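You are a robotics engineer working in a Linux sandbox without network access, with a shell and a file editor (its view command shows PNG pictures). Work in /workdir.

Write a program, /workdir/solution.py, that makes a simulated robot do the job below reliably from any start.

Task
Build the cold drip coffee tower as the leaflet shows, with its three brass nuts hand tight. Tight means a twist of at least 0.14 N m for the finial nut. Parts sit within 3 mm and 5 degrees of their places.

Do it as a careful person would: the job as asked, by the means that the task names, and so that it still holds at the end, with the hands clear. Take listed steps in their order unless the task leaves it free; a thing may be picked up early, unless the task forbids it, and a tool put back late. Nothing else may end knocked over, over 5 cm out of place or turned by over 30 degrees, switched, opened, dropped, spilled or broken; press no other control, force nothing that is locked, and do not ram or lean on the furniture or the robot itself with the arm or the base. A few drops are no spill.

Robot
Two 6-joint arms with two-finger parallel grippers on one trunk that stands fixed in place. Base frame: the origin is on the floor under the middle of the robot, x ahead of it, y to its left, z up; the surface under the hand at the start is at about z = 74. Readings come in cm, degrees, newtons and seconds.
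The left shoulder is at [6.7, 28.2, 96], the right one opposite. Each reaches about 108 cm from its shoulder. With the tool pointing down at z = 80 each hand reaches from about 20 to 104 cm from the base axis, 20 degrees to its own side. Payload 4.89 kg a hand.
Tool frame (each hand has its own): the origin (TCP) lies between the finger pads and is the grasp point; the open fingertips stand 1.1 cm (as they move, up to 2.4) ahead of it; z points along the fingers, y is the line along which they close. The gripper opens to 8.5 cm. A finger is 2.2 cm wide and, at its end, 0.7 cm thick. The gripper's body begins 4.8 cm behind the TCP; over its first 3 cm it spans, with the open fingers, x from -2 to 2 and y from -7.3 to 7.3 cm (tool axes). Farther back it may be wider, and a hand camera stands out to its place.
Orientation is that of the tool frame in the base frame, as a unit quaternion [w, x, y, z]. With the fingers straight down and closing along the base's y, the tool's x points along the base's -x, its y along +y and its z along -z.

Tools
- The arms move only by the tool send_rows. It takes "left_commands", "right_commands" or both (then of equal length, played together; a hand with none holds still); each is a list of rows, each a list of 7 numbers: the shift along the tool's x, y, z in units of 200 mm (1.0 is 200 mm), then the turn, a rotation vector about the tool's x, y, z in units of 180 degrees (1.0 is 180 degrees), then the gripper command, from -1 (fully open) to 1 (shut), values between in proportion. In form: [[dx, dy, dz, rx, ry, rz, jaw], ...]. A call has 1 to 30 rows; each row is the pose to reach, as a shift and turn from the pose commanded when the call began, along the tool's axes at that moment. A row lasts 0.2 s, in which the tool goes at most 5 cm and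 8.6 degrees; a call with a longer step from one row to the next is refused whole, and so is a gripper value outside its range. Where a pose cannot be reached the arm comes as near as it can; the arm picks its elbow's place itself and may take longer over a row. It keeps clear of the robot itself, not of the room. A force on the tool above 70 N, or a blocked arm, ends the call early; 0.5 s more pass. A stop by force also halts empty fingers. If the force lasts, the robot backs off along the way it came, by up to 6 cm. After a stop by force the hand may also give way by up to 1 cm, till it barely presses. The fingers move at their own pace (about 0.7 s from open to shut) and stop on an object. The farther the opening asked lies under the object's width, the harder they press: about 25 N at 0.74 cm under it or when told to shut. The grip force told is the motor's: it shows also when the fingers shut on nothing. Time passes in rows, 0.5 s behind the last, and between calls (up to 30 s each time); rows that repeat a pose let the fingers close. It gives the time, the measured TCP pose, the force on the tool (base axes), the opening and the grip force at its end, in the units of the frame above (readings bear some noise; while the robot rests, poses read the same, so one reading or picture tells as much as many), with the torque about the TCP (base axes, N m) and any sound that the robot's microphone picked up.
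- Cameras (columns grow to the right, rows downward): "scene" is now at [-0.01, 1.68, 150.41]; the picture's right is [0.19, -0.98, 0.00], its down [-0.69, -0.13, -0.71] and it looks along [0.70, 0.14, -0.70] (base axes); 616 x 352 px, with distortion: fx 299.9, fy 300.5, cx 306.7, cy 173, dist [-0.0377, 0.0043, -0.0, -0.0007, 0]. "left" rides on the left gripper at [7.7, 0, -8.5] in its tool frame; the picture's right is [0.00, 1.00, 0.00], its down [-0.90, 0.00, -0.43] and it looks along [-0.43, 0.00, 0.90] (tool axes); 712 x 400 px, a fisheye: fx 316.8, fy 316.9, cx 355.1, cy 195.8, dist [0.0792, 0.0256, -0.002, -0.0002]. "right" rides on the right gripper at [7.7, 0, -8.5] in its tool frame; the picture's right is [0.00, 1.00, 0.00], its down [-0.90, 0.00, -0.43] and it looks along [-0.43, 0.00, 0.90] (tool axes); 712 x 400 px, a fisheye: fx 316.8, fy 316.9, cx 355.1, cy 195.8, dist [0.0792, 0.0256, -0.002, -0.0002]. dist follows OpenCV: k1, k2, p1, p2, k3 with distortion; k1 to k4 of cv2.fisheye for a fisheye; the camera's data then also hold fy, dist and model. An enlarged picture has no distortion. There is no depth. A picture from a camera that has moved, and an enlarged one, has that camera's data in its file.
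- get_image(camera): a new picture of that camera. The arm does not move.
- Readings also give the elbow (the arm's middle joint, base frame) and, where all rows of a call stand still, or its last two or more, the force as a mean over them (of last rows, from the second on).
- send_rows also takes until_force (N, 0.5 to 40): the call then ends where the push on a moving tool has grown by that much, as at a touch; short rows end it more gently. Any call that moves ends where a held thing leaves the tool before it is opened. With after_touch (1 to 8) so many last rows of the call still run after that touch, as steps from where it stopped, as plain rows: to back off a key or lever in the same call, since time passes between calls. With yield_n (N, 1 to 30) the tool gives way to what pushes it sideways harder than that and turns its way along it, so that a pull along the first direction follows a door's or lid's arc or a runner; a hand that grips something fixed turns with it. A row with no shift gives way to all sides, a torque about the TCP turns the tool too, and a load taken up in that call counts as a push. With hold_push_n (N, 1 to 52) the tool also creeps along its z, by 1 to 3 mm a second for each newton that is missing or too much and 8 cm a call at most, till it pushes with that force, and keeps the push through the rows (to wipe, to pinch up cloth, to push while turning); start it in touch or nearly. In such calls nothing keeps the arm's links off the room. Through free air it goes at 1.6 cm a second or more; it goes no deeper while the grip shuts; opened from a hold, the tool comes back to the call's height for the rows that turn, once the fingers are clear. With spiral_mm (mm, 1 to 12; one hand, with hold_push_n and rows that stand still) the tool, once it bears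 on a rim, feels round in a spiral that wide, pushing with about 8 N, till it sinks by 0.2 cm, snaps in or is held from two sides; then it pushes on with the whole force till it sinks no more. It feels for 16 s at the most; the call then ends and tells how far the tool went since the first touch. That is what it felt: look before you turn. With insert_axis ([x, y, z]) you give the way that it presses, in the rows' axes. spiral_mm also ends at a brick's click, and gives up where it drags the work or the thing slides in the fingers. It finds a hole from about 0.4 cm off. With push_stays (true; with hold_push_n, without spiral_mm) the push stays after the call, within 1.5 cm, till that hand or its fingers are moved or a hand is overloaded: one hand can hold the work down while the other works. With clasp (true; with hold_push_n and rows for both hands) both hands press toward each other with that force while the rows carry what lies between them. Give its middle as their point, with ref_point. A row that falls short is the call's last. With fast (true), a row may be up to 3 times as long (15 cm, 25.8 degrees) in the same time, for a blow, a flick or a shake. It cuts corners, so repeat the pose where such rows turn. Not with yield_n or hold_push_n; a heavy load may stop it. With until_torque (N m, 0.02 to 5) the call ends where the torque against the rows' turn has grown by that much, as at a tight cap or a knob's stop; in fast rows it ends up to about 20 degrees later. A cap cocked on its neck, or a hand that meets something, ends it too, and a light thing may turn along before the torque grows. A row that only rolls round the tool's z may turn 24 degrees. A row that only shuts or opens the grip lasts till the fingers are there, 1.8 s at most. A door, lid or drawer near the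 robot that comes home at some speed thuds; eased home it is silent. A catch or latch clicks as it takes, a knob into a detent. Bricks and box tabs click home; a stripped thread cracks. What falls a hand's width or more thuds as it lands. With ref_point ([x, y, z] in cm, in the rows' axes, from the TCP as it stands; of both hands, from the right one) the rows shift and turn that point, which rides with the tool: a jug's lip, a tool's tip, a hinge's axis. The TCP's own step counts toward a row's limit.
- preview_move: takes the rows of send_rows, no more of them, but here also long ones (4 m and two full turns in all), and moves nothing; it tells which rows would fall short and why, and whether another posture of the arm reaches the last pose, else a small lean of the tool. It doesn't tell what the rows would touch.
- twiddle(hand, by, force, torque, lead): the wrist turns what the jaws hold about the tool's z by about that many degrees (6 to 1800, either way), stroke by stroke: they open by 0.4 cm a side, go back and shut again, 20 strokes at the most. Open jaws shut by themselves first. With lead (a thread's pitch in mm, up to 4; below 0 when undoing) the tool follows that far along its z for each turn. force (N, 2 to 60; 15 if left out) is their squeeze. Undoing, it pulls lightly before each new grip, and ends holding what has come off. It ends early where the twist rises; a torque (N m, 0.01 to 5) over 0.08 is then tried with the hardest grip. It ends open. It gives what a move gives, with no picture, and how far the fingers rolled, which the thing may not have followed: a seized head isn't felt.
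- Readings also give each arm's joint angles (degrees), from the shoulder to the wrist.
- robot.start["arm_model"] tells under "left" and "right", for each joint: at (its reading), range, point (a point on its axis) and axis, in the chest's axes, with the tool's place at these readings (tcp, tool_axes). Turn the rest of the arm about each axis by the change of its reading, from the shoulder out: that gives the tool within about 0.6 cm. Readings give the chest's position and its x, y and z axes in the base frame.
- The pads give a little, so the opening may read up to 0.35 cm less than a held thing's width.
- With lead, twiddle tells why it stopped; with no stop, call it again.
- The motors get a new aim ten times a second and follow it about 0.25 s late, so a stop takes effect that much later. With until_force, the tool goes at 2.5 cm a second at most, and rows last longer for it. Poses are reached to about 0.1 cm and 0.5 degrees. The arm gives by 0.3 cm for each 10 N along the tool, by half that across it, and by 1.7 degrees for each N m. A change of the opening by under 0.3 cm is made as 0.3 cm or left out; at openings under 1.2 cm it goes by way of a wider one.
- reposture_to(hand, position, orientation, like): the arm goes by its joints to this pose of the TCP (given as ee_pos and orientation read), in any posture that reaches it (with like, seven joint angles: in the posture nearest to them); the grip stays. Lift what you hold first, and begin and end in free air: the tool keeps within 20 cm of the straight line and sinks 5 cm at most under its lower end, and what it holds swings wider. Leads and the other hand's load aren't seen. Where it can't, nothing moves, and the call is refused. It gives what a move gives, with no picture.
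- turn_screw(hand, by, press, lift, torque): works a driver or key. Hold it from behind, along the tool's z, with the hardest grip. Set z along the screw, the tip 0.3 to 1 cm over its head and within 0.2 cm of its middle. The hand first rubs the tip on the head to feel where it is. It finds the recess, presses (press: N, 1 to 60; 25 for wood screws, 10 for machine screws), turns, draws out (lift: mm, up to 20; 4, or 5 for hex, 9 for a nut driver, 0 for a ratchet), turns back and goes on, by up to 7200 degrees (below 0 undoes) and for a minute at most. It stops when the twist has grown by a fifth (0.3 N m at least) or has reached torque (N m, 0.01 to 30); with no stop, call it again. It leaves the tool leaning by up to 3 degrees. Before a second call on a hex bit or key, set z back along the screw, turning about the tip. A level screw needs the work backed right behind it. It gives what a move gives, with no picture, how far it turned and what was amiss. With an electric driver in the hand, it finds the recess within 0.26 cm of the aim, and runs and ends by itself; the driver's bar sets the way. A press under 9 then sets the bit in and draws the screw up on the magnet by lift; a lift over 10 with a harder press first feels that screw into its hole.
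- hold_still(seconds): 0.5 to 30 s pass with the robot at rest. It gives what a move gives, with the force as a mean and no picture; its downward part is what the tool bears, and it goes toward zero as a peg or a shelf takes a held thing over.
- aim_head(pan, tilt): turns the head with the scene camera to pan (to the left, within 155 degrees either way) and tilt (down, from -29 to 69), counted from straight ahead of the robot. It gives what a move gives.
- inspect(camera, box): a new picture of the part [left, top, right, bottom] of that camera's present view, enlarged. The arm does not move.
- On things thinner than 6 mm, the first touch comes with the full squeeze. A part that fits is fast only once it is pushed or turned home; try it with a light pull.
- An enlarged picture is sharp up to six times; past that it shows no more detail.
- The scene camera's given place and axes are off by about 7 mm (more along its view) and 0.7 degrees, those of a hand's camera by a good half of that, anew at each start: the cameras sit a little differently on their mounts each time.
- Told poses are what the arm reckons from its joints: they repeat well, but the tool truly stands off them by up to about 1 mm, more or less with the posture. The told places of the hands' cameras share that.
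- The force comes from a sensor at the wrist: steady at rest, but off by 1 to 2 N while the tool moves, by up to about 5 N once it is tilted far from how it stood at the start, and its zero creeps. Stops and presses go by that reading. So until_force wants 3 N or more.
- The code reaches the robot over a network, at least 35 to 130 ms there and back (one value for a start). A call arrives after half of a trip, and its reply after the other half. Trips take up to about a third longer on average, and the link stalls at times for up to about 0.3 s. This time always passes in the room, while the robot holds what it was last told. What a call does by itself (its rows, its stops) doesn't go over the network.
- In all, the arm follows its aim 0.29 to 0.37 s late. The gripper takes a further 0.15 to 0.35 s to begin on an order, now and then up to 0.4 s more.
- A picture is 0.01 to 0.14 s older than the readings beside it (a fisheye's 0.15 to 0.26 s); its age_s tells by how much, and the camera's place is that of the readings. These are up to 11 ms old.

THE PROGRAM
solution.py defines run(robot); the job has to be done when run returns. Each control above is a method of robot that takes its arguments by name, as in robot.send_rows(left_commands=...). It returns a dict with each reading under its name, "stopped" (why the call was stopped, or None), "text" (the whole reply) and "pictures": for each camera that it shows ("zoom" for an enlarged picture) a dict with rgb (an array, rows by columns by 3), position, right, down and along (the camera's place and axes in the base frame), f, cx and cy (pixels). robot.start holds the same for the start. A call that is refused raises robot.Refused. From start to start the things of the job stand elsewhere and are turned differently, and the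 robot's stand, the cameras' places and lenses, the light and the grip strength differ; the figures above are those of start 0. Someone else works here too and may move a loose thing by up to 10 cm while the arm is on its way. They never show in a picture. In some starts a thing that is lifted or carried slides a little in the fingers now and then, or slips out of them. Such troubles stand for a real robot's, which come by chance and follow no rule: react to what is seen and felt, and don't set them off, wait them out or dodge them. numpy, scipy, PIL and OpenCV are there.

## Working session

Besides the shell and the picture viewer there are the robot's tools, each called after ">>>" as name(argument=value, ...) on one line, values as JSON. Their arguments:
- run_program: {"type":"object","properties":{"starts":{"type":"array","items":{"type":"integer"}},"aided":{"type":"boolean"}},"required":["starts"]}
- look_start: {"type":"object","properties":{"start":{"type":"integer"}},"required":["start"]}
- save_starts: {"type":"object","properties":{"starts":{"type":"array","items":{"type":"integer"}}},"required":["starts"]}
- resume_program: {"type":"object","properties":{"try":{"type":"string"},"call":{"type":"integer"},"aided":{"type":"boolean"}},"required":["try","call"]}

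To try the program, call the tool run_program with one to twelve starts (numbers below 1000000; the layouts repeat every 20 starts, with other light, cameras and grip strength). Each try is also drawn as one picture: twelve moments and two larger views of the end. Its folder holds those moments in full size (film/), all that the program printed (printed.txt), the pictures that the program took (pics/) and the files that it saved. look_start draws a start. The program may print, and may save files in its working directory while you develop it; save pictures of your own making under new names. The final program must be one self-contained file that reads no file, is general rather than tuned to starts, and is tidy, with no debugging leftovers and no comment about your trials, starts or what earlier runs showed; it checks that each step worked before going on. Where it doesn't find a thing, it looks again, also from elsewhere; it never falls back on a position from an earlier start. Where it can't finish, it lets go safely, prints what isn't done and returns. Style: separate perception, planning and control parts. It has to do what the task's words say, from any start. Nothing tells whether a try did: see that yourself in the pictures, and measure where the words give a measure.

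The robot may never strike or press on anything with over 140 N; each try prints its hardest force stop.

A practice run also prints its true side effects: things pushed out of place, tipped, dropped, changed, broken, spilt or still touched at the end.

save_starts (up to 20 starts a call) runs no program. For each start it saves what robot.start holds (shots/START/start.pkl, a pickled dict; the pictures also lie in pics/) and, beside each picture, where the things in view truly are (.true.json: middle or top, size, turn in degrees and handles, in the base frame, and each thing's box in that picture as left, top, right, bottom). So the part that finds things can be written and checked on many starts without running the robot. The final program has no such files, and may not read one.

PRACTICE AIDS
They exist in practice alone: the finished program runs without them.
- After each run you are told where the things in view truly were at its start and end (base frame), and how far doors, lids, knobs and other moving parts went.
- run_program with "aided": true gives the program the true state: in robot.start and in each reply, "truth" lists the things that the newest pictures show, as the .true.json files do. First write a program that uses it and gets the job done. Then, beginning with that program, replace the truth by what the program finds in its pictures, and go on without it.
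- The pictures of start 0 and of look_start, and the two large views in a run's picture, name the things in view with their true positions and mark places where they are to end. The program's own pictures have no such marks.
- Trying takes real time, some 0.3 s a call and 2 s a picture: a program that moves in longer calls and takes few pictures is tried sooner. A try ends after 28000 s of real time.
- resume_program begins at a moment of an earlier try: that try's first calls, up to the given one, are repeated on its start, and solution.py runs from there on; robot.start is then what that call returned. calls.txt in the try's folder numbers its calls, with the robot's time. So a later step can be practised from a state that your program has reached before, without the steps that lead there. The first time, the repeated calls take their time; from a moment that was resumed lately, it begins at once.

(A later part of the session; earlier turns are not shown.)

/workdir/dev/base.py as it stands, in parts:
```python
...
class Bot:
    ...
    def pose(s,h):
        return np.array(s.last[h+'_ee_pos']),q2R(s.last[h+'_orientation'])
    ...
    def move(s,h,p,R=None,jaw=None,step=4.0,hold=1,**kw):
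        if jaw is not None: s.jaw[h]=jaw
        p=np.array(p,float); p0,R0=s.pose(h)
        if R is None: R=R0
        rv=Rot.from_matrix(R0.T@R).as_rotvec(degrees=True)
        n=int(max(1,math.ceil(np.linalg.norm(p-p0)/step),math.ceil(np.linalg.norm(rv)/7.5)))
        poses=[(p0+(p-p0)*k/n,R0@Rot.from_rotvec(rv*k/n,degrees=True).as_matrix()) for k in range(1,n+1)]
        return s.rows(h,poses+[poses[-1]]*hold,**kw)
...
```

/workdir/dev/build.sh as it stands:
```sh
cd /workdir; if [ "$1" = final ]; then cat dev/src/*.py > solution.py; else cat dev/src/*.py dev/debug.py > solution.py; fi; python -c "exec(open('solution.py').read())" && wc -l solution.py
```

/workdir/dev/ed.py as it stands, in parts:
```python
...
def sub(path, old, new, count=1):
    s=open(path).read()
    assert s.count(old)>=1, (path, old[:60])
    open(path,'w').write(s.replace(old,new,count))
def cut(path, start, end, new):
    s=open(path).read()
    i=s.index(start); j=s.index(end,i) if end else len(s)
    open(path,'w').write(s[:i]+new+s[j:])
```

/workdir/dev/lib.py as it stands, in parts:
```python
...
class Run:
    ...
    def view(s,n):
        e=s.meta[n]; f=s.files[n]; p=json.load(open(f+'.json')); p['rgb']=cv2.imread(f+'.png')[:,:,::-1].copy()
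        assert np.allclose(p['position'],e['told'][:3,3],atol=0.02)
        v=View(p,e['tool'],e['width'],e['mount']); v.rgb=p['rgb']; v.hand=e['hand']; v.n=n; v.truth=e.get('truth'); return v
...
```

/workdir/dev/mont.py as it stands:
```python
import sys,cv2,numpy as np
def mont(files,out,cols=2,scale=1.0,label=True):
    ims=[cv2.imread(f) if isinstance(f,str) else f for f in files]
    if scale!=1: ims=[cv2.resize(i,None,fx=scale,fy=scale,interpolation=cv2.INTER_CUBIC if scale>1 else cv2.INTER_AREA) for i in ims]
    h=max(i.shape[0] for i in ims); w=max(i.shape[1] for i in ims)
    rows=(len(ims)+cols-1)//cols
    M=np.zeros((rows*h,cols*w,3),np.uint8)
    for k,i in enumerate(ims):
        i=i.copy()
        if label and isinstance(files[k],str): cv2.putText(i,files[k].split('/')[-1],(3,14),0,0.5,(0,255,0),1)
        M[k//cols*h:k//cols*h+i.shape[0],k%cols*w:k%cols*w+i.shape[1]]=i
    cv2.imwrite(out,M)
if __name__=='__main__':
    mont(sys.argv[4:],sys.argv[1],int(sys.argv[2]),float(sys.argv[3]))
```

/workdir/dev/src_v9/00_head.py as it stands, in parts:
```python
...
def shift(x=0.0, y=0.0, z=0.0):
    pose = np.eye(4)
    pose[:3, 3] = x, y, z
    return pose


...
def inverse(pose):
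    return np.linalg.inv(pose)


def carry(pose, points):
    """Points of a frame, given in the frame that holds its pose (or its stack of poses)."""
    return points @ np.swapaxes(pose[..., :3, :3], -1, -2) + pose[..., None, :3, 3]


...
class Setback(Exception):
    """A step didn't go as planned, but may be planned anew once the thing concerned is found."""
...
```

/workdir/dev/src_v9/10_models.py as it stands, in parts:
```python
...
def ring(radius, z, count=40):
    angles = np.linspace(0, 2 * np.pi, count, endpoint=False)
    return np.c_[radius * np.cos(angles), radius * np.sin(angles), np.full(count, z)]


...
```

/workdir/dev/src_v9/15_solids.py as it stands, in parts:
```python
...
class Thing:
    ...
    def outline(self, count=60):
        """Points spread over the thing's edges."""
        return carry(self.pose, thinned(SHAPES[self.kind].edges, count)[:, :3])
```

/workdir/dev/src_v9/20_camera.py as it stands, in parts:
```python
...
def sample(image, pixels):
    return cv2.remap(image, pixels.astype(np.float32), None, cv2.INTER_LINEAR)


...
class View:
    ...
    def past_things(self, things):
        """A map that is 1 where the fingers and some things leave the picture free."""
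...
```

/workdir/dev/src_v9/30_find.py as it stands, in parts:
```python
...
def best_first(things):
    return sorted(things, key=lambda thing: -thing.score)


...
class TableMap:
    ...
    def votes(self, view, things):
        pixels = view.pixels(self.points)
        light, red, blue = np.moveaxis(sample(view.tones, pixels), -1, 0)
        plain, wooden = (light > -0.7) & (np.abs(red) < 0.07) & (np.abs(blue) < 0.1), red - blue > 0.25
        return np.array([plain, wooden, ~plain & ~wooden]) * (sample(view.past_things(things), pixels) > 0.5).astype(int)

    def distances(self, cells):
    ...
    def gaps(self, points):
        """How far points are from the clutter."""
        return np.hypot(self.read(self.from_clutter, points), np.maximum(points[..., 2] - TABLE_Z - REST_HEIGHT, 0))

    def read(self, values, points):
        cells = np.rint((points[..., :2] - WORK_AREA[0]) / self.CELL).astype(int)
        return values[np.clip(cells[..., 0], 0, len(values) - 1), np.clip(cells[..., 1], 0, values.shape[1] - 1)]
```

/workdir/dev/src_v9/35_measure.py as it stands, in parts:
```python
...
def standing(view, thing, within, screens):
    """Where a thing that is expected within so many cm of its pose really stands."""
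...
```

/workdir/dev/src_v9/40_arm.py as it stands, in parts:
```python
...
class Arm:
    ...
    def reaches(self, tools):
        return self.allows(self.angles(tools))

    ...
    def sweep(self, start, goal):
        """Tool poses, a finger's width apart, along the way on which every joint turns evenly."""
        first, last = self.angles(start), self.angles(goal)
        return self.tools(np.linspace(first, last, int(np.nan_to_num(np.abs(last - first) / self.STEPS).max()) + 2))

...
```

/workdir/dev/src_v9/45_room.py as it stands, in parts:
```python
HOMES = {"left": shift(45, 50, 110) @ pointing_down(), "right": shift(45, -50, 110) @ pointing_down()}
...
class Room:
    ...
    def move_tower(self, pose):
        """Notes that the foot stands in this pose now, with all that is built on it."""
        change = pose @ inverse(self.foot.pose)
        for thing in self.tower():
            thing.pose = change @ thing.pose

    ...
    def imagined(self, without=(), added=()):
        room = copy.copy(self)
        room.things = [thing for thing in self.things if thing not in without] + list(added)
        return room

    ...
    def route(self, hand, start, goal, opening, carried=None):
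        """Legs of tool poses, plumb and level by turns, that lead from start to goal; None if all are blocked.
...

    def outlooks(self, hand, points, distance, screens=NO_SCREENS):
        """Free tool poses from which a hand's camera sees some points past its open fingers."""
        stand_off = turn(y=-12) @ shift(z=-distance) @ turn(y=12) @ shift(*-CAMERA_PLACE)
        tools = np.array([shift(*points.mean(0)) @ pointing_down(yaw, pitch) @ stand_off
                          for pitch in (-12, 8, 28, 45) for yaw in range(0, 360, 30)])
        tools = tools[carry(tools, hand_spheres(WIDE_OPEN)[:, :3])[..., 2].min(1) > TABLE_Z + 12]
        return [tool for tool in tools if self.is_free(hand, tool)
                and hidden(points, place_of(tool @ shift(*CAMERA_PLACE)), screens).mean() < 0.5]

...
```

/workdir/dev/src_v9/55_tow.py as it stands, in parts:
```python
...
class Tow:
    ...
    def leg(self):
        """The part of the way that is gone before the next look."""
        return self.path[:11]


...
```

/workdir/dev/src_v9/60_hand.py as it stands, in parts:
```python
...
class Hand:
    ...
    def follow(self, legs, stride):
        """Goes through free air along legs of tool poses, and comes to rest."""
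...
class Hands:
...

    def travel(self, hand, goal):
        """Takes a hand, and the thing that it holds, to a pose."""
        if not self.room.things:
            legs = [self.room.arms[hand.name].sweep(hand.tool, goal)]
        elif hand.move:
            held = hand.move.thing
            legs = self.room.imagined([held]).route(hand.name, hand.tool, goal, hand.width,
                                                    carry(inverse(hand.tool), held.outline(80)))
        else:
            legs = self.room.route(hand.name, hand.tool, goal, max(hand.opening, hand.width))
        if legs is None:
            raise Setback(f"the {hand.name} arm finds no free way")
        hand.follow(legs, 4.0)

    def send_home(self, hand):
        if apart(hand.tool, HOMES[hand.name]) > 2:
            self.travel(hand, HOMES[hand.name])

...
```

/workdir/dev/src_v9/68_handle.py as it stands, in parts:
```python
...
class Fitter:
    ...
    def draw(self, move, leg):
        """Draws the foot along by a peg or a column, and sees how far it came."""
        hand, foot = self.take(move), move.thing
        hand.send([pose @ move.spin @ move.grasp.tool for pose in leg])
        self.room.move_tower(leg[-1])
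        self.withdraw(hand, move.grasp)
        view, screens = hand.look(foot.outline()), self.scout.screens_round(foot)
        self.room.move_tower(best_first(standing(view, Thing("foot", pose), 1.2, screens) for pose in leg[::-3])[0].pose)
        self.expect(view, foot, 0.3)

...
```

```bash
cd /workdir && python - <<'E'
exec(open('/workdir/dev/ed.py').read())
sub('30_find.py', '''        return np.array([plain, wooden, ~plain & ~wooden]) * (sample(view.past_things(things), pixels) > 0.5).astype(int)
''', '''        shown = (sample(view.past_things(things), pixels) > 0.5).astype(int)
        return shown * np.array([plain, wooden, ~plain & ~wooden])
''')
sub('68_handle.py', '''        self.room.move_tower(best_first(standing(view, Thing("foot", pose), 1.2, screens) for pose in leg[::-3])[0].pose)
''', '''        seen = best_first(standing(view, Thing("foot", pose), 1.2, screens) for pose in leg[::-3])[0]
        self.room.move_tower(seen.pose)
''')
sub('45_room.py', '''    def outlooks(self''', '''    def detour(self, hand, start, goal, opening, carried=None):
        """A route by way of a free pose near the start, near the goal or at home; None if there is none."""
        stops = [shift(*aside) @ end @ shift(z=-back) for back, reach in ((7, 0), (15, 0), (0, 8), (7, 15))
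                 for aside in np.unique(ring(reach, 0, 6), axis=0) for end in (start, goal)]
        for stop in stops + [HOMES[hand]]:
            if self.arms[hand].reaches(stop) and self.gaps(hand, stop[None], opening, carried).min() > 1.0:
                halves = [self.route(hand, *ends, opening, carried) for ends in ((start, stop), (stop, goal))]
                if None not in halves:
                    return halves[0] + halves[1]
        return None

    def outlooks(self''')
cut('60_hand.py', '''    def travel(self, hand, goal):''', '''    def send_home(self''', '''    def way(self, hand, goal):
        """Legs that take a hand, and the thing that it holds, to a pose."""
        if not self.room.things:
            return [self.room.arms[hand.name].sweep(hand.tool, goal)]
        held = [hand.move.thing] if hand.move else []
        load = carry(inverse(hand.tool), held[0].outline(80)) if held else None
        room, opening = self.room.imagined(held), max(hand.opening, hand.width)
        for plan in (room.route, room.detour):
            legs = plan(hand.name, hand.tool, goal, opening, load)
            if legs is not None:
                return legs
        raise Setback(f"the {hand.name} arm finds no free way")

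    def travel(self, hand, goal):
        hand.follow(self.way(hand, goal), 4.0)

''')
E
sed -n '/^class Hands/,$p' dev/src/60_hand.py; cat dev/debug.py | head -120; grep -h "Setback\|Stopped" runs/0[2-4]*/printed.txt | sed 's/^[0-9]* //' | sort | uniq -c | sort -rn
```

```text
class Hands:
    """Both hands, and their ways through the room. One works while the other waits at home."""

    def __init__(self, robot, room):
        self.named, self.room = {name: Hand(robot, name) for name in HANDS}, room

    def __iter__(self):
        return iter(self.named.values())

    def way(self, hand, goal):
        """Legs that take a hand, and the thing that it holds, to a pose."""
        if not self.room.things:
            return [self.room.arms[hand.name].sweep(hand.tool, goal)]
        held = [hand.move.thing] if hand.move else []
        load = carry(inverse(hand.tool), held[0].outline(80)) if held else None
        room, opening = self.room.imagined(held), max(hand.opening, hand.width)
        for plan in (room.route, room.detour):
            legs = plan(hand.name, hand.tool, goal, opening, load)
            if legs is not None:
                return legs
        raise Setback(f"the {hand.name} arm finds no free way")

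    def travel(self, hand, goal):
        hand.follow(self.way(hand, goal), 4.0)

    def send_home(self, hand):
        if apart(hand.tool, HOMES[hand.name]) > 2:
            self.travel(hand, HOMES[hand.name])

    def turn_to(self, name):
        """The hand of this name, with the other one out of its way."""
        self.send_home(self.named[HANDS[name == "left"]])
        return self.named[name]

    def reach(self, name, goal):
        hand = self.turn_to(name)
        self.travel(hand, goal)
        return hand


# ---- development hooks
import pickle as _pk, time as _time, traceback as _tb, base64 as _b64, zlib as _zl
np.set_printoptions(suppress=True, precision=2, linewidth=200)
_LOG = []
_state = {"n": 0, "t": 0, "t0": _time.process_time()}
_print = print
_sv = step_values
_RESUME = None


def _p(*a):
    with open("debug.txt", "a") as f: _print(*a, file=f)


def print(*a):
    _p("!!", *a)
    _print(_state["n"], *[str(x)[:110] for x in a], flush=True)


def _wrap(owner, name, after=None, before=None):
    inner = getattr(owner, name) if not isinstance(owner, dict) else owner[name]

    def outer(*a, **k):
        if before: before(*a, **k)
        r = inner(*a, **k)
        if after: after(r, *a, **k)
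        return r
    if isinstance(owner, dict): owner[name] = outer
    else: setattr(owner, name, outer)


class _Spy:
    def __init__(s, robot):
        s.r, s.start, s.Refused = robot, robot.start, robot.Refused

    def __getattr__(s, name):
        def call(**k):
            r = getattr(s.r, name)(**k)
            _state["n"] += 1
            if r.get("truth"): _state["truth"] = r["truth"]
            _state["t"] = r.get("time_s", _state.get("t"))
            if r.get("stopped") and "as was asked" not in r["stopped"]: _p("   STOP", _state["n"], name, r["stopped"])
            extra = [l for l in r["text"].split("\n") if not l.startswith(("left_", "right_", "time_s", "chest", "head pan", "stopped", "truth", "left joints", "right joints"))]
            if extra and name != "inspect": _p("   TEXT", _state["n"], " | ".join(extra)[:330])
            return r
        return call


def _zoomed(view, hand, box):
    view.n = _state["n"]
    _LOG.append(dict(what="view", n=view.n, hand=hand.name, tool=view.tool, width=hand.width, mount=hand.mount,
                     told=view.told, truth=_state.pop("truth", None)))


def _things(me=None):
    return [(t.kind, t.pose, t.built_in, t is me) for t in _state["b"].room.things]


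def _stood(r, view, thing, within, screens=()):
    if _state.get("tumbling"): return
    d = _sv(r.pose @ inverse(thing.pose))
    _LOG.append(dict(what="standing", n=view.n, kind=thing.kind, prior=thing.pose, pose=r.pose, score=r.score, within=within,
                     built=thing.built_in, things=_things(thing)))
    _p(f"   see#{view.n} {thing.kind}{'*' * thing.built_in} at {place_of(r.pose)} moved {place_of(r.pose - thing.pose)} rot {d[3:]} score {r.score:.2f}")


def _tumbled(r, view, thing, screens):
    _state["tumbling"] = False
    _LOG.append(dict(what="tumbled", n=view.n, kind=thing.kind, prior=thing.pose, pose=r.pose, score=r.score, things=_things(thing)))
    _p(f"   tumbled#{view.n} at {r.middle} tilt {tilt_of(r.pose):.0f} score {r.score:.2f}")


def _held(r, view, kind, grip):
    d = _sv(inverse(view.tool) @ r.pose @ inverse(grip))
    _LOG.append(dict(what="held", n=view.n, kind=kind, prior=view.tool @ grip, pose=r.pose, score=r.score))
    _p(f"   held#{view.n} {kind} slip {d} score {r.score:.2f}")


def _mounted(r, views, foot, *a):
    _LOG.append(dict(what="mount", ns=[v.n for v in views], prior=foot.pose, mount=r[0], pose=r[1].pose))
    _p(f"   mount {[v.n for v in views]} {_sv(shift(*-CAMERA_PLACE) @ r[0] @ shift(*CAMERA_PLACE))} foot {place_of(r[1].pose)} {yaw_of(r[1].pose):.2f} score {r[1].score:.2f}")


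def _strayed(r, views, kind, known, table, area, perches):
    _LOG.append(dict(what="strayed", ns=[v.n for v in views], kind=kind, area=area, things=_things(), poses=[t.pose for t in r], perches=perches))
    _p(f"   strayed {kind} {[v.n for v in views]} cpu={_time.process_time() - _state['t0']:.0f}", [f"at {t.middle} tilt {tilt_of(t.pose):.0f}{'~' * t.leans} score {t.score:.2f}" for t in r[:3]])


def _felt(r, hand, goal, stride):
    _p(f"   feel#{_state['n']} {'touch' if r else 'free'} off {place_of(hand.tool - goal)} F {hand.reading('contact_force')} T {hand.reading('ft_torque')}")


def _gripped(r, hand, opening):
    if hand.reading('grasp_force') > 3 or opening < hand.width - 0.2: _p(f"   grip {opening:.2f} -> {hand.width:.2f} {hand.reading('grasp_force'):.0f}N F {hand.reading('contact_force')}")


def _moving(b, move, stage=None):
    _p(f"[{_state['n']} t={_state['t']:.0f} cpu={_time.process_time() - _state['t0']:.0f}] {'FIT' if stage else 'PARK'} {move.thing.kind} {move.hand} pitch {move.grasp.pitch} from {place_of(move.thing.pose)} to {place_of(move.seat)}")


def _followed(r, hand, legs, stride=4.0):
    d = _sv(inverse(legs[-1][-1]) @ hand.tool)
    if hand.move and stride > 3: _p(f"   carry#{_state['n']} t={_state['t']}", " ".join(str(place_of(leg[-1]).round()) for leg in legs))
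    if np.abs(d[:3]).max() > 0.4 or np.abs(d[3:]).max() > 1.0: _p(f"   follow#{_state['n']} miss {d}")


def _save(job):
    if any(h.move for h in job.hands): return
    th = job.room.things
    table = {k: v for k, v in vars(job.room.table).items() if k in ("top", "clutter")}
    _LOG.append(dict(what="state", n=_state["n"], blob=_zl.compress(_pk.dumps(dict(
        things=[(t.kind, t.pose, t.score, t.built_in, t.tight) for t in th], back=job.room.back, table=table,
        stage_of={th.index(t): LEAFLET.index(s) for t, s in job.stage_of.items()}, lost=[th.index(t) for t in job.lost],
        hands={h.name: (None, h.opening, h.mount, h.camera, {k: (v if k != "rgb" else v.shape) for k, v in h.lens.items()}) for h in job.hands},
        bases={k: a.base for k, a in job.room.arms.items()})))))


def _restore(job, blob):
     30 Setback: the nut doesn't go home
     10 Setback: the nut slipped out of the fingers
      8 Setback: the nut has come off its stud
      7 Setback: the studded column isn't where it should be
      7 Setback: the left arm finds no free way
      6 Stopped: enough
      6 Setback: the fingers missed the nut
      5 Setback: the shelf slipped out of the fingers
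      5 Setback: the fingers didn't get hold of the foot
      4 Setback: the long column slipped out of the fingers
      3 Stopped: no arm finds a way to fit the nut
      3 Setback: the studded column slipped out of the fingers
      3 Setback: the foot isn't where it should be
      3 Setback: the fingers didn't get hold of the funnel
      3 Setback: the filter holder slipped out of the fingers
      3 Setback: the carafe isn't where it should be
      2 Stopped: the same setback comes again and again
      2 Stopped: no arm finds a way to fit the shelf
      2 Setback: the spreader slipped out of the fingers
      2 Setback: the nut isn't where it should be
      2 Setback: the fingers didn't get hold of the nut
      2 Setback: the fingers didn't get hold of the filter disc
      1 Stopped: there were too many setbacks
      1 Stopped: the studded column can't be found
      1 Stopped: the left arm finds no free way
      1 Stopped: the filter holder can't be found
      1 Stopped: enough for this practice
      1 Setback: the spreader has slid too far down in the fingers
      1 Setback: the shelf isn't where it should be
      1 Setback: the shelf doesn't go home
      1 Setback: the nut lies otherwise than it seemed
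      1 Setback: the long column isn't where it should be
      1 Setback: the lid slipped out of the fingers
      1 Setback: the funnel slipped out of the fingers
      1 Setback: the fingers didn't get hold of the studded column
      1 Setback: the fingers didn't get hold of the spreader
      1 Setback: the fingers didn't get hold of the lid
      1 Setback: the fingers didn't get hold of the filter holder
      1 Setback: the fingers didn't get hold of the carafe
      1 Setback: the fingers didn't get hold of the barrel
      1 Setback: the carafe slipped out of the fingers
      1 Setback: no arm found a way to fit the nut
```

```bash
cd /workdir && bash dev/build.sh && ls runs/047_start80 | head -20; ls runs/047_start80/pics | head; grep -l "isn't where" runs/0[2-4]*/printed.txt | while read f; do echo $f; grep -n "Setback" $f | head -4; done; cat dev/lib.py | head -60
```

```text
2717 solution.py
calls.txt
debug.txt
film
film.png
log.pkl
pics
printed.txt
solution.py
000_left.json
000_left.png
000_right.json
000_right.png
000_scene.json
000_scene.png
005_zoom.json
005_zoom.png
010_zoom.json
010_zoom.png
runs/023_start10/printed.txt
1:115 Setback: the foot isn't where it should be
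2:147 Setback: the foot isn't where it should be
3:170 Setback: the foot isn't where it should be
4:592 Setback: the shelf doesn't go home
runs/024_start24/printed.txt
1:141 Setback: the long column slipped out of the fingers
2:195 Setback: the long column isn't where it should be
3:266 Setback: the filter holder slipped out of the fingers
runs/029_start37/printed.txt
1:78 Setback: the carafe isn't where it should be
2:180 Setback: the shelf slipped out of the fingers
runs/037_start49/printed.txt
1:514 Setback: the nut isn't where it should be
runs/040_start59/printed.txt
1:51 Setback: the nut isn't where it should be
runs/042_start67/printed.txt
1:89 Setback: the fingers didn't get hold of the foot
2:309 Setback: the studded column slipped out of the fingers
3:325 Setback: the studded column isn't where it should be
4:343 Setback: the studded column isn't where it should be
runs/042_start68/printed.txt
1:124 Setback: the carafe isn't where it should be
2:227 Setback: the shelf slipped out of the fingers
runs/042_start69/printed.txt
1:272 Setback: the spreader slipped out of the fingers
2:387 Setback: the studded column slipped out of the fingers
3:589 Setback: the studded column isn't where it should be
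runs/042_start74/printed.txt
1:74 Setback: the nut slipped out of the fingers
2:122 Setback: the carafe isn't where it should be
runs/042_start75/printed.txt
1:400 Setback: the nut has come off its stud
2:421 Setback: the shelf isn't where it should be
3:422 Setback: the nut slipped out of the fingers
4:422 Setback: the left arm finds no free way
import glob,pickle,sys,time,json
sys.path.insert(0,'/workdir/dev')
from mont import mont
for f in sorted(glob.glob('/workdir/dev/src/*.py')): exec(compile(open(f).read(),f,'exec'))
np.set_printoptions(suppress=True,precision=3,linewidth=200)
def load(run): return pickle.load(open(glob.glob(f'/workdir/runs/{run}*/log.pkl')[0],'rb'))
def tool_of(r,h):
    w,x,y,z=r[h+'_orientation']; T=shift(*r[h+'_ee_pos']); T[:3,:3]=Rotation.from_quat([x,y,z,w]).as_matrix(); return T
def view_of(p,mount=np.eye(4)):
    v=View(p,tool_of(p['pose'],p['hand']),p['pose'][p['hand']+'_width'],mount); v.hand=p['hand']; v.raw=p; v.rgb=p['rgb']; return v
def overlay(v,shape,pose,screens=NO_SCREENS,im=None,col=(0,255,0),gain=True,r=3):
    if im is None:
        im=v.rgb[:,:,::-1].copy()
        if gain: im=(255*(im/np.percentile(im,99)).clip(0,1)**0.7).astype(np.uint8)
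    e=seen_edges(shape.at(pose),v.eye,screens)
    for a,b in v.pixels(e[:,:3]):
        if abs(a)<5000 and abs(b)<5000: cv2.circle(im,(int(round(a*4)),int(round(b*4))),r,col,-1,cv2.LINE_AA,2)
    return im
def survey_log(s): return pickle.load(open(glob.glob(f'/workdir/runs/01[23]_start{s}/log.pkl')[0],'rb'))
def start_of(s): return pickle.load(open(f'/workdir/shots/{s}/start.pkl','rb'))
NAMES={'tower foot':'foot','tower shelf':'shelf','carafe funnel':'funnel','amber grounds barrel':'barrel','drip spreader':'spreader','drip valve':'valve'}
def truth_of(s):
    return [dict(t,name=NAMES.get(t['name'],t['name'])) for t in json.load(open(f'/workdir/shots/{s}/pics/000_scene.true.json'))['things']]
def plan_view(views,k=5,z=74.5):
    X,Y=np.meshgrid(np.arange(120,52,-1/k),np.arange(84,-62,-1/k),indexing='ij')
    P=np.stack([X,Y,np.full_like(X,z)],-1); out=np.zeros(X.shape+(3,),np.uint8); best=np.full(X.shape,1e9)
    for v in views:
        px=v.pixels(P); d=np.abs(Y-v.eye[1]); d[sample(v.clear,px)<0.5]=1e9
        im=(255*(v.rgb/np.percentile(v.rgb.reshape(-1,3),75,axis=0)*0.7).clip(0,1)).astype(np.uint8)
        w=cv2.remap(im,px.astype(np.float32),None,cv2.INTER_AREA); m=d<best; out[m]=w[m]; best[m]=d[m]
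    return out[:,:,::-1].copy()
def true_pose(t):
    c=t['centre']; P=shift(c[0],c[1],t['foot_top_z'][0])@turn(z=t['yaw'])
    if t['name']=='foot': P=P@inverse(FOOT_MIDDLE)
    if t['name']=='shelf': P=shift(c[0],c[1],c[2]-0.6)@turn(z=t['yaw'])@inverse(SHELF_MIDDLE)
    return P
class Run:
    def __init__(s,run,start):
        s.dir=f'/workdir/runs/{run:03d}_start{start}'; s.log=pickle.load(open(s.dir+'/log.pkl','rb'))
        s.meta={e['n']:e for e in s.log if e['what']=='view'}
        s.files=dict(zip(s.meta,sorted((f[:-4] for f in glob.glob(s.dir+'/pics/*_zoom.png')),key=lambda f:int(f.split('/')[-1].split('_')[0]))[-len(s.meta):]))
    def view(s,n):
        e=s.meta[n]; f=s.files[n]; p=json.load(open(f+'.json')); p['rgb']=cv2.imread(f+'.png')[:,:,::-1].copy()
        assert np.allclose(p['position'],e['told'][:3,3],atol=0.02)
        v=View(p,e['tool'],e['width'],e['mount']); v.rgb=p['rgb']; v.hand=e['hand']; v.n=n; v.truth=e.get('truth'); return v
    def fits(s,what,kind=None): return [e for e in s.log if e['what']==what and kind in (None,e.get('kind'))]
def crop(im,v,pts,size=400,pad=1.25):
    p=v.pixels(pts); c=(p.min(0)+p.max(0))/2; h=(p.max(0)-p.min(0)).max()/2*pad; k=size/(2*h)
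    return cv2.warpAffine(im,np.array([[k,0,size/2-k*c[0]],[0,k,size/2-k*c[1]]]),(size,size),flags=cv2.INTER_CUBIC)
def plain(v): return overlay(v,Shape(),np.eye(4)) if False else (255*(v.rgb[:,:,::-1]/np.percentile(v.rgb,99)).clip(0,1)**0.7).astype(np.uint8)
def stock_views(R,which=None):
    mounts={R.meta[n]['hand']:R.meta[n]['mount'] for n in R.meta}
    first=min(e['n'] for e in R.log if e['what']=='state')
    vs=[R.view(n) for n in R.meta if n<=first and abs(R.meta[n]['told'][2,3]-116)<0.3 and abs(R.meta[n]['told'][0,3]-83)<0.3]
    for v in vs: v.remount(mounts[v.hand])
    return vs
import zlib
def room_at(R,n=None):
    """the planner's room from the last saved state at or before call n"""
    e=[e for e in R.log if e['what']=='state' and (n is None or e['n']<=n)][-1]; s=pickle.loads(zlib.decompress(e['blob']))
```

>>> run_program(starts=[84,85,86,87,88,89,90,91])

```text
start 84: the program ran to its end; ended at 1709 s after 617 calls; force stops 0; side effects: none; picture: runs/048_start84/film.png
truly, at the start (base frame, cm): tower foot middle [80.5, 22.9, 75.7], turned -107.0 degrees; long column middle [81.5, -7.2, 82.2], turned -84.0 degrees; studded column middle [75.5, -7.9, 81.2], turned -84.0 degrees; long column middle [82.1, -12.4, 82.2], turned -84.0 degrees; studded column middle [76.1, -13.0, 81.2], turned -84.0 degrees; long column middle [82.7, -17.5, 82.2], turned -84.0 degrees; studded column middle [76.7, -18.2, 81.2], turned -84.0 degrees; tower shelf middle [73.9, 45.5, 76.0], turned -88.0 degrees; tower shelf middle [91.9, 46.0, 76.0], turned -5.0 degrees; carafe middle [87.3, 64.4, 78.0], turned -9.0 degrees; carafe funnel middle [68.1, 69.3, 75.0], turned 62.0 degrees; filter holder middle [67.1, 57.9, 75.5], turned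 -91.0 degrees; filter disc middle [65.7, -22.1, 75.1], turned -8.0 degrees; amber grounds barrel middle [97.6, 23.4, 76.9], turned -15.0 degrees; drip spreader middle [64.2, -8.3, 74.8], turned -95.0 degrees; drip valve middle [63.8, 30.6, 75.7], turned -110.0 degrees
truly, at the end (base frame, cm): tower foot middle [69.9, 15.6, 75.7], turned -105.0 degrees; long column middle [75.0, 14.2, 83.2], turned -104.0 degrees; studded column middle [74.9, 14.2, 95.2], turned -16.0 degrees; long column middle [64.5, 11.4, 83.2], turned -106.0 degrees; studded column middle [64.6, 11.4, 95.2], turned -106.0 degrees; long column middle [67.3, 21.8, 83.3], turned -14.0 degrees; studded column middle [67.3, 21.7, 95.2], turned -14.0 degrees; tower shelf middle [70.4, 15.4, 88.4], turned -105.0 degrees; tower shelf middle [70.4, 15.4, 99.6], turned -105.0 degrees; carafe middle [68.9, 15.8, 80.0], turned -44.0 degrees; carafe funnel middle [68.9, 15.9, 84.1], turned 7.0 degrees; filter holder middle [69.0, 15.8, 89.0], turned -136.0 degrees; filter disc middle [69.0, 15.8, 90.5], turned 18.0 degrees; amber grounds barrel middle [68.9, 15.8, 92.7], turned -29.0 degrees; drip spreader middle [68.9, 15.9, 95.7], turned -79.0 degrees; drip valve middle [69.0, 15.8, 100.5], turned -115.0 degrees
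617 The tower stands, with its three nuts tight.

start 85: the program ran to its end; ended at 1666 s after 614 calls; force stops 0; side effects: none; picture: runs/048_start85/film.png
truly, at the start (base frame, cm): tower foot middle [85.5, 10.2, 75.7], turned -1.0 degrees; long column middle [81.8, -20.6, 82.2], turned -103.0 degrees; studded column middle [75.9, -19.2, 81.2], turned -103.0 degrees; long column middle [80.6, -25.6, 82.2], turned -103.0 degrees; studded column middle [74.7, -24.3, 81.2], turned -103.0 degrees; long column middle [79.4, -30.7, 82.2], turned -103.0 degrees; studded column middle [73.5, -29.3, 81.2], turned -103.0 degrees; tower shelf middle [75.6, 38.8, 76.0], turned -3.0 degrees; tower shelf middle [93.8, 37.5, 75.9], turned 178.0 degrees; carafe middle [79.7, 52.9, 78.0], turned 66.0 degrees; carafe funnel middle [61.8, 46.4, 75.0], turned 7.0 degrees; filter holder middle [60.9, 35.7, 75.5], turned 7.0 degrees; filter disc middle [70.3, 27.6, 75.1], turned 85.0 degrees; amber grounds barrel middle [92.7, -15.3, 76.9], turned -158.0 degrees; drip spreader middle [66.2, -23.5, 74.8], turned 0.0 degrees; drip valve middle [69.8, -2.4, 75.7], turned 180.0 degrees
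truly, at the end (base frame, cm): tower foot middle [73.3, 8.7, 75.7], turned -26.0 degrees; long column middle [76.2, 2.6, 83.2], turned 152.0 degrees; studded column middle [66.6, 7.4, 95.2], turned 151.0 degrees; long column middle [66.6, 7.4, 83.2], turned 152.0 degrees; studded column middle [76.2, 2.7, 95.2], turned 152.0 degrees; long column middle [75.6, 13.4, 83.2], turned -27.0 degrees; studded column middle [75.6, 13.4, 95.2], turned -27.0 degrees; tower shelf middle [73.5, 9.2, 88.4], turned -27.0 degrees; tower shelf middle [73.5, 9.2, 99.6], turned -26.0 degrees; carafe middle [72.8, 7.8, 80.0], turned 30.0 degrees; carafe funnel middle [72.8, 7.9, 84.1], turned -30.0 degrees; filter holder middle [72.8, 7.9, 89.0], turned 0.0 degrees; filter disc middle [72.8, 7.9, 90.5], turned 78.0 degrees; amber grounds barrel middle [72.8, 7.9, 92.7], turned -155.0 degrees; drip spreader middle [72.9, 7.9, 95.7], turned 32.0 degrees; drip valve middle [72.8, 7.9, 100.5], turned 153.0 degrees
614 The tower stands, with its three nuts tight.

start 86: the program ran to its end; ended at 1771 s after 662 calls; force stops 0; side effects: none; picture: runs/048_start86/film.png
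truly, at the start (base frame, cm): tower foot middle [88.7, 5.2, 75.7], turned -94.0 degrees; long column middle [84.8, -13.5, 82.2], turned -51.0 degrees; studded column middle [80.1, -17.3, 81.2], turned -51.0 degrees; long column middle [88.0, -17.6, 82.2], turned -51.0 degrees; studded column middle [83.3, -21.3, 81.2], turned -51.0 degrees; long column middle [91.2, -21.6, 82.2], turned -51.0 degrees; studded column middle [86.6, -25.4, 81.2], turned -51.0 degrees; tower shelf middle [68.0, 31.8, 76.0], turned -172.0 degrees; tower shelf middle [94.3, 32.7, 76.0], turned 63.0 degrees; carafe middle [90.3, 55.0, 78.0], turned -10.0 degrees; carafe funnel middle [80.5, 43.9, 75.0], turned -102.0 degrees; filter holder middle [68.4, 51.0, 75.5], turned -72.0 degrees; filter disc middle [99.8, -8.7, 75.1], turned -84.0 degrees; amber grounds barrel middle [67.7, -37.4, 76.9], turned 165.0 degrees; drip spreader middle [77.3, -34.8, 74.8], turned -159.0 degrees; drip valve middle [73.8, 7.4, 75.7], turned -155.0 degrees
truly, at the end (base frame, cm): tower foot middle [75.4, 6.0, 75.7], turned -48.0 degrees; long column middle [76.0, -0.7, 83.2], turned -48.0 degrees; studded column middle [79.3, 9.6, 95.2], turned -48.0 degrees; long column middle [68.8, 7.3, 83.2], turned -48.0 degrees; studded column middle [68.8, 7.3, 95.2], turned -45.0 degrees; long column middle [79.3, 9.6, 83.2], turned -48.0 degrees; studded column middle [76.0, -0.7, 95.2], turned -49.0 degrees; tower shelf middle [75.8, 6.5, 99.6], turned -47.0 degrees; tower shelf middle [75.9, 6.4, 88.4], turned -48.0 degrees; carafe middle [74.7, 5.4, 80.0], turned -48.0 degrees; carafe funnel middle [74.7, 5.4, 84.1], turned -131.0 degrees; filter holder middle [74.7, 5.4, 89.0], turned -110.0 degrees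; amber grounds barrel middle [74.7, 5.4, 92.7], turned -163.0 degrees; drip spreader middle [74.7, 5.4, 95.7], turned -127.0 degrees; drip valve middle [74.7, 5.5, 100.5], turned 148.0 degrees; water flask middle [74.7, 5.5, 105.1], turned 111.0 degrees
124 Setback: the fingers didn't get hold of the funnel
662 The tower stands, with its three nuts tight.

start 87: the program ran to its end; ended at 1758 s after 641 calls; force stops 0; side effects: none; picture: runs/048_start87/film.png
truly, at the start (base frame, cm): tower foot middle [83.5, 16.5, 75.7], turned -89.0 degrees; long column middle [82.5, -13.1, 82.2], turned -82.0 degrees; studded column middle [76.6, -13.9, 81.2], turned -82.0 degrees; long column middle [83.2, -18.3, 82.2], turned -82.0 degrees; studded column middle [77.3, -19.1, 81.2], turned -82.0 degrees; long column middle [83.9, -23.4, 82.2], turned -82.0 degrees; studded column middle [78.0, -24.2, 81.2], turned -82.0 degrees; tower shelf middle [72.4, 43.4, 76.0], turned -85.0 degrees; tower shelf middle [93.5, 39.5, 76.0], turned 72.0 degrees; carafe middle [99.6, 58.5, 78.0], turned 7.0 degrees; carafe funnel middle [86.5, 54.1, 75.0], turned 77.0 degrees; filter holder middle [67.6, 57.0, 75.5], turned -79.0 degrees; filter disc middle [69.0, -17.3, 75.1], turned -14.0 degrees; amber grounds barrel middle [70.0, -1.3, 76.9], turned 55.0 degrees; drip spreader middle [93.0, -23.9, 74.8], turned -21.0 degrees; drip valve middle [100.6, 3.2, 75.7], turned 35.0 degrees
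truly, at the end (base frame, cm): tower foot middle [73.4, 11.2, 75.7], turned -107.0 degrees; long column middle [71.1, 17.6, 83.2], turned -108.0 degrees; studded column middle [71.1, 17.6, 95.2], turned -107.0 degrees; long column middle [78.4, 9.6, 83.2], turned -108.0 degrees; studded column middle [78.4, 9.6, 95.2], turned -107.0 degrees; long column middle [67.9, 7.3, 83.2], turned 73.0 degrees; studded column middle [67.9, 7.3, 95.2], turned 75.0 degrees; tower shelf middle [74.0, 11.1, 88.4], turned -107.0 degrees; tower shelf middle [74.0, 11.1, 99.6], turned -107.0 degrees; carafe middle [72.5, 11.5, 80.0], turned -20.0 degrees; carafe funnel middle [72.5, 11.4, 84.1], turned 49.0 degrees; filter holder middle [72.5, 11.5, 89.0], turned -126.0 degrees; filter disc middle [72.5, 11.6, 90.5], turned 19.0 degrees; amber grounds barrel middle [72.4, 11.5, 92.7], turned -4.0 degrees; drip spreader middle [72.5, 11.6, 95.7], turned -8.0 degrees; drip valve middle [72.5, 11.5, 100.5], turned -152.0 degrees
641 The tower stands, with its three nuts tight.

start 88: the program ran to its end; ended at 1915 s after 713 calls; force stops 0; side effects: none; picture: runs/048_start88/film.png
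truly, at the start (base frame, cm): tower foot middle [87.7, 3.8, 75.7], turned -90.0 degrees; long column middle [85.6, -27.2, 82.2], turned -87.0 degrees; studded column middle [79.6, -27.5, 81.2], turned -87.0 degrees; long column middle [85.9, -32.4, 82.2], turned -87.0 degrees; studded column middle [79.9, -32.7, 81.2], turned -87.0 degrees; long column middle [86.2, -37.5, 82.2], turned -87.0 degrees; studded column middle [80.3, -37.9, 81.2], turned -87.0 degrees; tower shelf middle [67.0, 31.6, 75.5], turned -97.0 degrees; tower shelf middle [85.2, 24.0, 76.0], turned -160.0 degrees; carafe middle [90.4, 41.2, 78.0], turned 25.0 degrees; carafe funnel middle [79.4, 39.5, 75.0], turned 145.0 degrees; filter holder middle [63.7, 46.0, 75.5], turned 104.0 degrees; filter disc middle [65.9, 3.6, 75.1], turned -168.0 degrees; amber grounds barrel middle [73.3, -45.4, 76.9], turned -82.0 degrees; drip spreader middle [104.9, -8.0, 74.8], turned 1.0 degrees; drip valve middle [68.5, -32.1, 75.7], turned 109.0 degrees
truly, at the end (base frame, cm): tower foot middle [75.5, 2.7, 75.7], turned -44.0 degrees; long column middle [79.2, 6.5, 83.2], turned -44.0 degrees; studded column middle [76.5, -4.0, 95.2], turned -46.0 degrees; long column middle [68.8, 3.6, 83.2], turned -44.0 degrees; studded column middle [79.2, 6.5, 95.2], turned -44.0 degrees; long column middle [76.5, -4.0, 83.2], turned -46.0 degrees; studded column middle [68.9, 3.6, 95.2], turned -42.0 degrees; tower shelf middle [76.0, 3.2, 99.6], turned -44.0 degrees; tower shelf middle [76.0, 3.1, 88.4], turned -44.0 degrees; carafe middle [74.9, 2.0, 80.0], turned -10.0 degrees; carafe funnel middle [74.8, 2.1, 84.1], turned 121.0 degrees; filter holder middle [74.9, 2.0, 89.0], turned 69.0 degrees; filter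 disc middle [74.9, 2.0, 90.5], turned -173.0 degrees; amber grounds barrel middle [74.9, 2.0, 92.7], turned -50.0 degrees; drip spreader middle [74.9, 2.1, 95.7], turned 57.0 degrees; drip valve middle [74.9, 2.0, 100.5], turned 152.0 degrees
272 Setback: the studded column slipped out of the fingers
713 The tower stands, with its three nuts tight.

start 89: the program ran to its end; ended at 1877 s after 684 calls; force stops 0; side effects: none; picture: runs/048_start89/film.png
truly, at the start (base frame, cm): tower foot middle [86.7, 18.9, 75.7], turned -88.0 degrees; long column middle [83.7, -13.6, 82.2], turned -82.0 degrees; studded column middle [77.7, -14.4, 81.2], turned -82.0 degrees; long column middle [84.3, -18.8, 82.2], turned -82.0 degrees; studded column middle [78.4, -19.6, 81.2], turned -82.0 degrees; long column middle [85.0, -23.9, 82.2], turned -82.0 degrees; studded column middle [79.1, -24.7, 81.2], turned -82.0 degrees; tower shelf middle [69.3, 38.4, 76.0], turned 170.0 degrees; tower shelf middle [87.9, 38.9, 76.0], turned -90.0 degrees; carafe middle [85.3, 56.9, 78.0], turned -32.0 degrees; carafe funnel middle [95.4, 51.8, 75.0], turned -76.0 degrees; filter holder middle [70.0, 57.3, 75.5], turned -178.0 degrees; filter disc middle [68.8, 7.0, 75.1], turned 171.0 degrees; amber grounds barrel middle [94.7, -5.8, 76.9], turned 56.0 degrees; drip spreader middle [65.2, -25.3, 74.8], turned -1.0 degrees; drip valve middle [81.1, -3.3, 75.7], turned 180.0 degrees
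truly, at the end (base frame, cm): tower foot middle [74.4, 10.4, 75.7], turned -102.0 degrees; long column middle [71.6, 16.6, 83.2], turned -103.0 degrees; studded column middle [71.6, 16.6, 95.2], turned -103.0 degrees; long column middle [79.6, 9.3, 83.2], turned -101.0 degrees; studded column middle [79.6, 9.3, 95.2], turned -102.0 degrees; long column middle [69.3, 6.0, 83.2], turned 74.0 degrees; studded column middle [69.3, 6.0, 95.2], turned 71.0 degrees; tower shelf middle [75.0, 10.3, 99.6], turned -103.0 degrees; tower shelf middle [75.0, 10.3, 88.4], turned -103.0 degrees; carafe middle [73.5, 10.6, 80.0], turned -64.0 degrees; carafe funnel middle [73.6, 10.6, 84.1], turned -129.0 degrees; filter holder middle [73.5, 10.6, 89.0], turned 139.0 degrees; filter disc middle [73.4, 10.6, 90.5], turned 168.0 degrees; amber grounds barrel middle [73.4, 10.7, 92.7], turned 73.0 degrees; drip spreader middle [73.5, 10.7, 95.7], turned 25.0 degrees; drip valve middle [73.5, 10.7, 100.5], turned 177.0 degrees
71 Setback: the fingers didn't get hold of the lid
655 Setback: the lid slipped out of the fingers
684 The tower stands, with its three nuts tight.

start 90: the program ran to its end; ended at 1970 s after 741 calls; force stops 0; side effects: none; picture: runs/048_start90/film.png
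truly, at the start (base frame, cm): tower foot middle [100.1, 3.3, 75.7], turned 64.0 degrees; long column middle [87.1, -32.3, 82.2], turned -109.0 degrees; studded column middle [81.4, -30.4, 81.2], turned -109.0 degrees; long column middle [85.4, -37.2, 82.2], turned -109.0 degrees; studded column middle [79.8, -35.3, 81.2], turned -109.0 degrees; long column middle [83.8, -42.1, 82.2], turned -109.0 degrees; studded column middle [78.1, -40.2, 81.2], turned -109.0 degrees; tower shelf middle [69.8, 20.8, 76.0], turned -180.0 degrees; tower shelf middle [91.0, 23.0, 76.0], turned -90.0 degrees; carafe middle [88.2, 36.6, 78.0], turned -25.0 degrees; carafe funnel middle [71.4, 40.4, 75.0], turned -99.0 degrees; filter holder middle [86.3, 50.1, 75.5], turned 65.0 degrees; filter disc middle [66.4, -41.4, 75.1], turned -98.0 degrees; amber grounds barrel middle [110.8, -18.3, 76.9], turned -120.0 degrees; drip spreader middle [70.8, -13.2, 74.8], turned -53.0 degrees; drip valve middle [91.3, -20.5, 75.7], turned 88.0 degrees
truly, at the end (base frame, cm): tower foot middle [75.0, 1.6, 75.7], turned 94.0 degrees; long column middle [69.8, 1.3, 83.2], turned -177.0 degrees; studded column middle [69.8, 1.3, 95.2], turned -176.0 degrees; long column middle [79.5, -3.5, 83.2], turned -86.0 degrees; studded column middle [78.8, 7.3, 95.2], turned -179.0 degrees; long column middle [78.8, 7.2, 83.2], turned 2.0 degrees; studded column middle [79.5, -3.5, 95.2], turned 4.0 degrees; tower shelf middle [74.5, 1.5, 88.4], turned 94.0 degrees; tower shelf middle [74.4, 1.6, 99.6], turned 94.0 degrees; carafe middle [75.9, 1.6, 80.0], turned -51.0 degrees; carafe funnel middle [75.9, 1.6, 84.1], turned -136.0 degrees; filter holder middle [76.0, 1.6, 89.0], turned 49.0 degrees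; filter disc middle [76.0, 1.6, 90.5], turned -42.0 degrees; amber grounds barrel middle [76.0, 1.6, 92.7], turned -19.0 degrees; drip spreader middle [76.0, 1.6, 95.7], turned -109.0 degrees; drip valve middle [76.0, 1.7, 100.5], turned 82.0 degrees
741 The tower stands, with its three nuts tight.

start 91: the program ran to its end; ended at 1614 s after 585 calls; force stops 0; side effects: none; picture: runs/048_start91/film.png
truly, at the start (base frame, cm): tower foot middle [77.2, 13.3, 75.7], turned 157.0 degrees; long column middle [84.5, -17.7, 82.2], turned -76.0 degrees; studded column middle [78.7, -19.1, 81.2], turned -76.0 degrees; long column middle [85.8, -22.7, 82.2], turned -76.0 degrees; studded column middle [79.9, -24.2, 81.2], turned -76.0 degrees; long column middle [87.0, -27.8, 82.2], turned -76.0 degrees; studded column middle [81.1, -29.2, 81.2], turned -76.0 degrees; tower shelf middle [73.3, 33.5, 76.0], turned 14.0 degrees; tower shelf middle [94.7, 33.0, 76.0], turned -86.0 degrees; carafe middle [85.8, 52.5, 78.0], turned 169.0 degrees; carafe funnel middle [64.3, 48.2, 75.0], turned -87.0 degrees; filter holder middle [73.0, 49.2, 75.5], turned -147.0 degrees; filter disc middle [92.6, 9.0, 75.1], turned 0.0 degrees; amber grounds barrel middle [99.7, -19.1, 76.9], turned 36.0 degrees; drip spreader middle [66.7, -25.7, 74.8], turned 161.0 degrees; drip valve middle [64.0, -8.3, 75.7], turned -129.0 degrees
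truly, at the end (base frame, cm): tower foot middle [74.7, 10.0, 75.7], turned 152.0 degrees; long column middle [81.4, 11.1, 83.2], turned -31.0 degrees; studded column middle [81.4, 11.1, 95.2], turned -124.0 degrees; long column middle [71.9, 16.1, 83.2], turned -28.0 degrees; studded column middle [71.9, 16.1, 95.2], turned 63.0 degrees; long column middle [72.3, 5.3, 83.2], turned 60.0 degrees; studded column middle [72.3, 5.3, 95.2], turned 59.0 degrees; tower shelf middle [74.5, 9.5, 99.6], turned 152.0 degrees; tower shelf middle [74.4, 9.5, 88.4], turned 152.0 degrees; carafe middle [75.2, 10.9, 80.0], turned 131.0 degrees; carafe funnel middle [75.2, 10.9, 84.1], turned -125.0 degrees; filter holder middle [75.1, 10.9, 89.0], turned -166.0 degrees; filter disc middle [75.1, 10.9, 90.5], turned 22.0 degrees; amber grounds barrel middle [75.0, 10.9, 92.7], turned 58.0 degrees; drip spreader middle [75.0, 10.9, 95.7], turned 174.0 degrees; drip valve middle [75.1, 10.8, 100.5], turned -106.0 degrees
585 The tower stands, with its three nuts tight.
```

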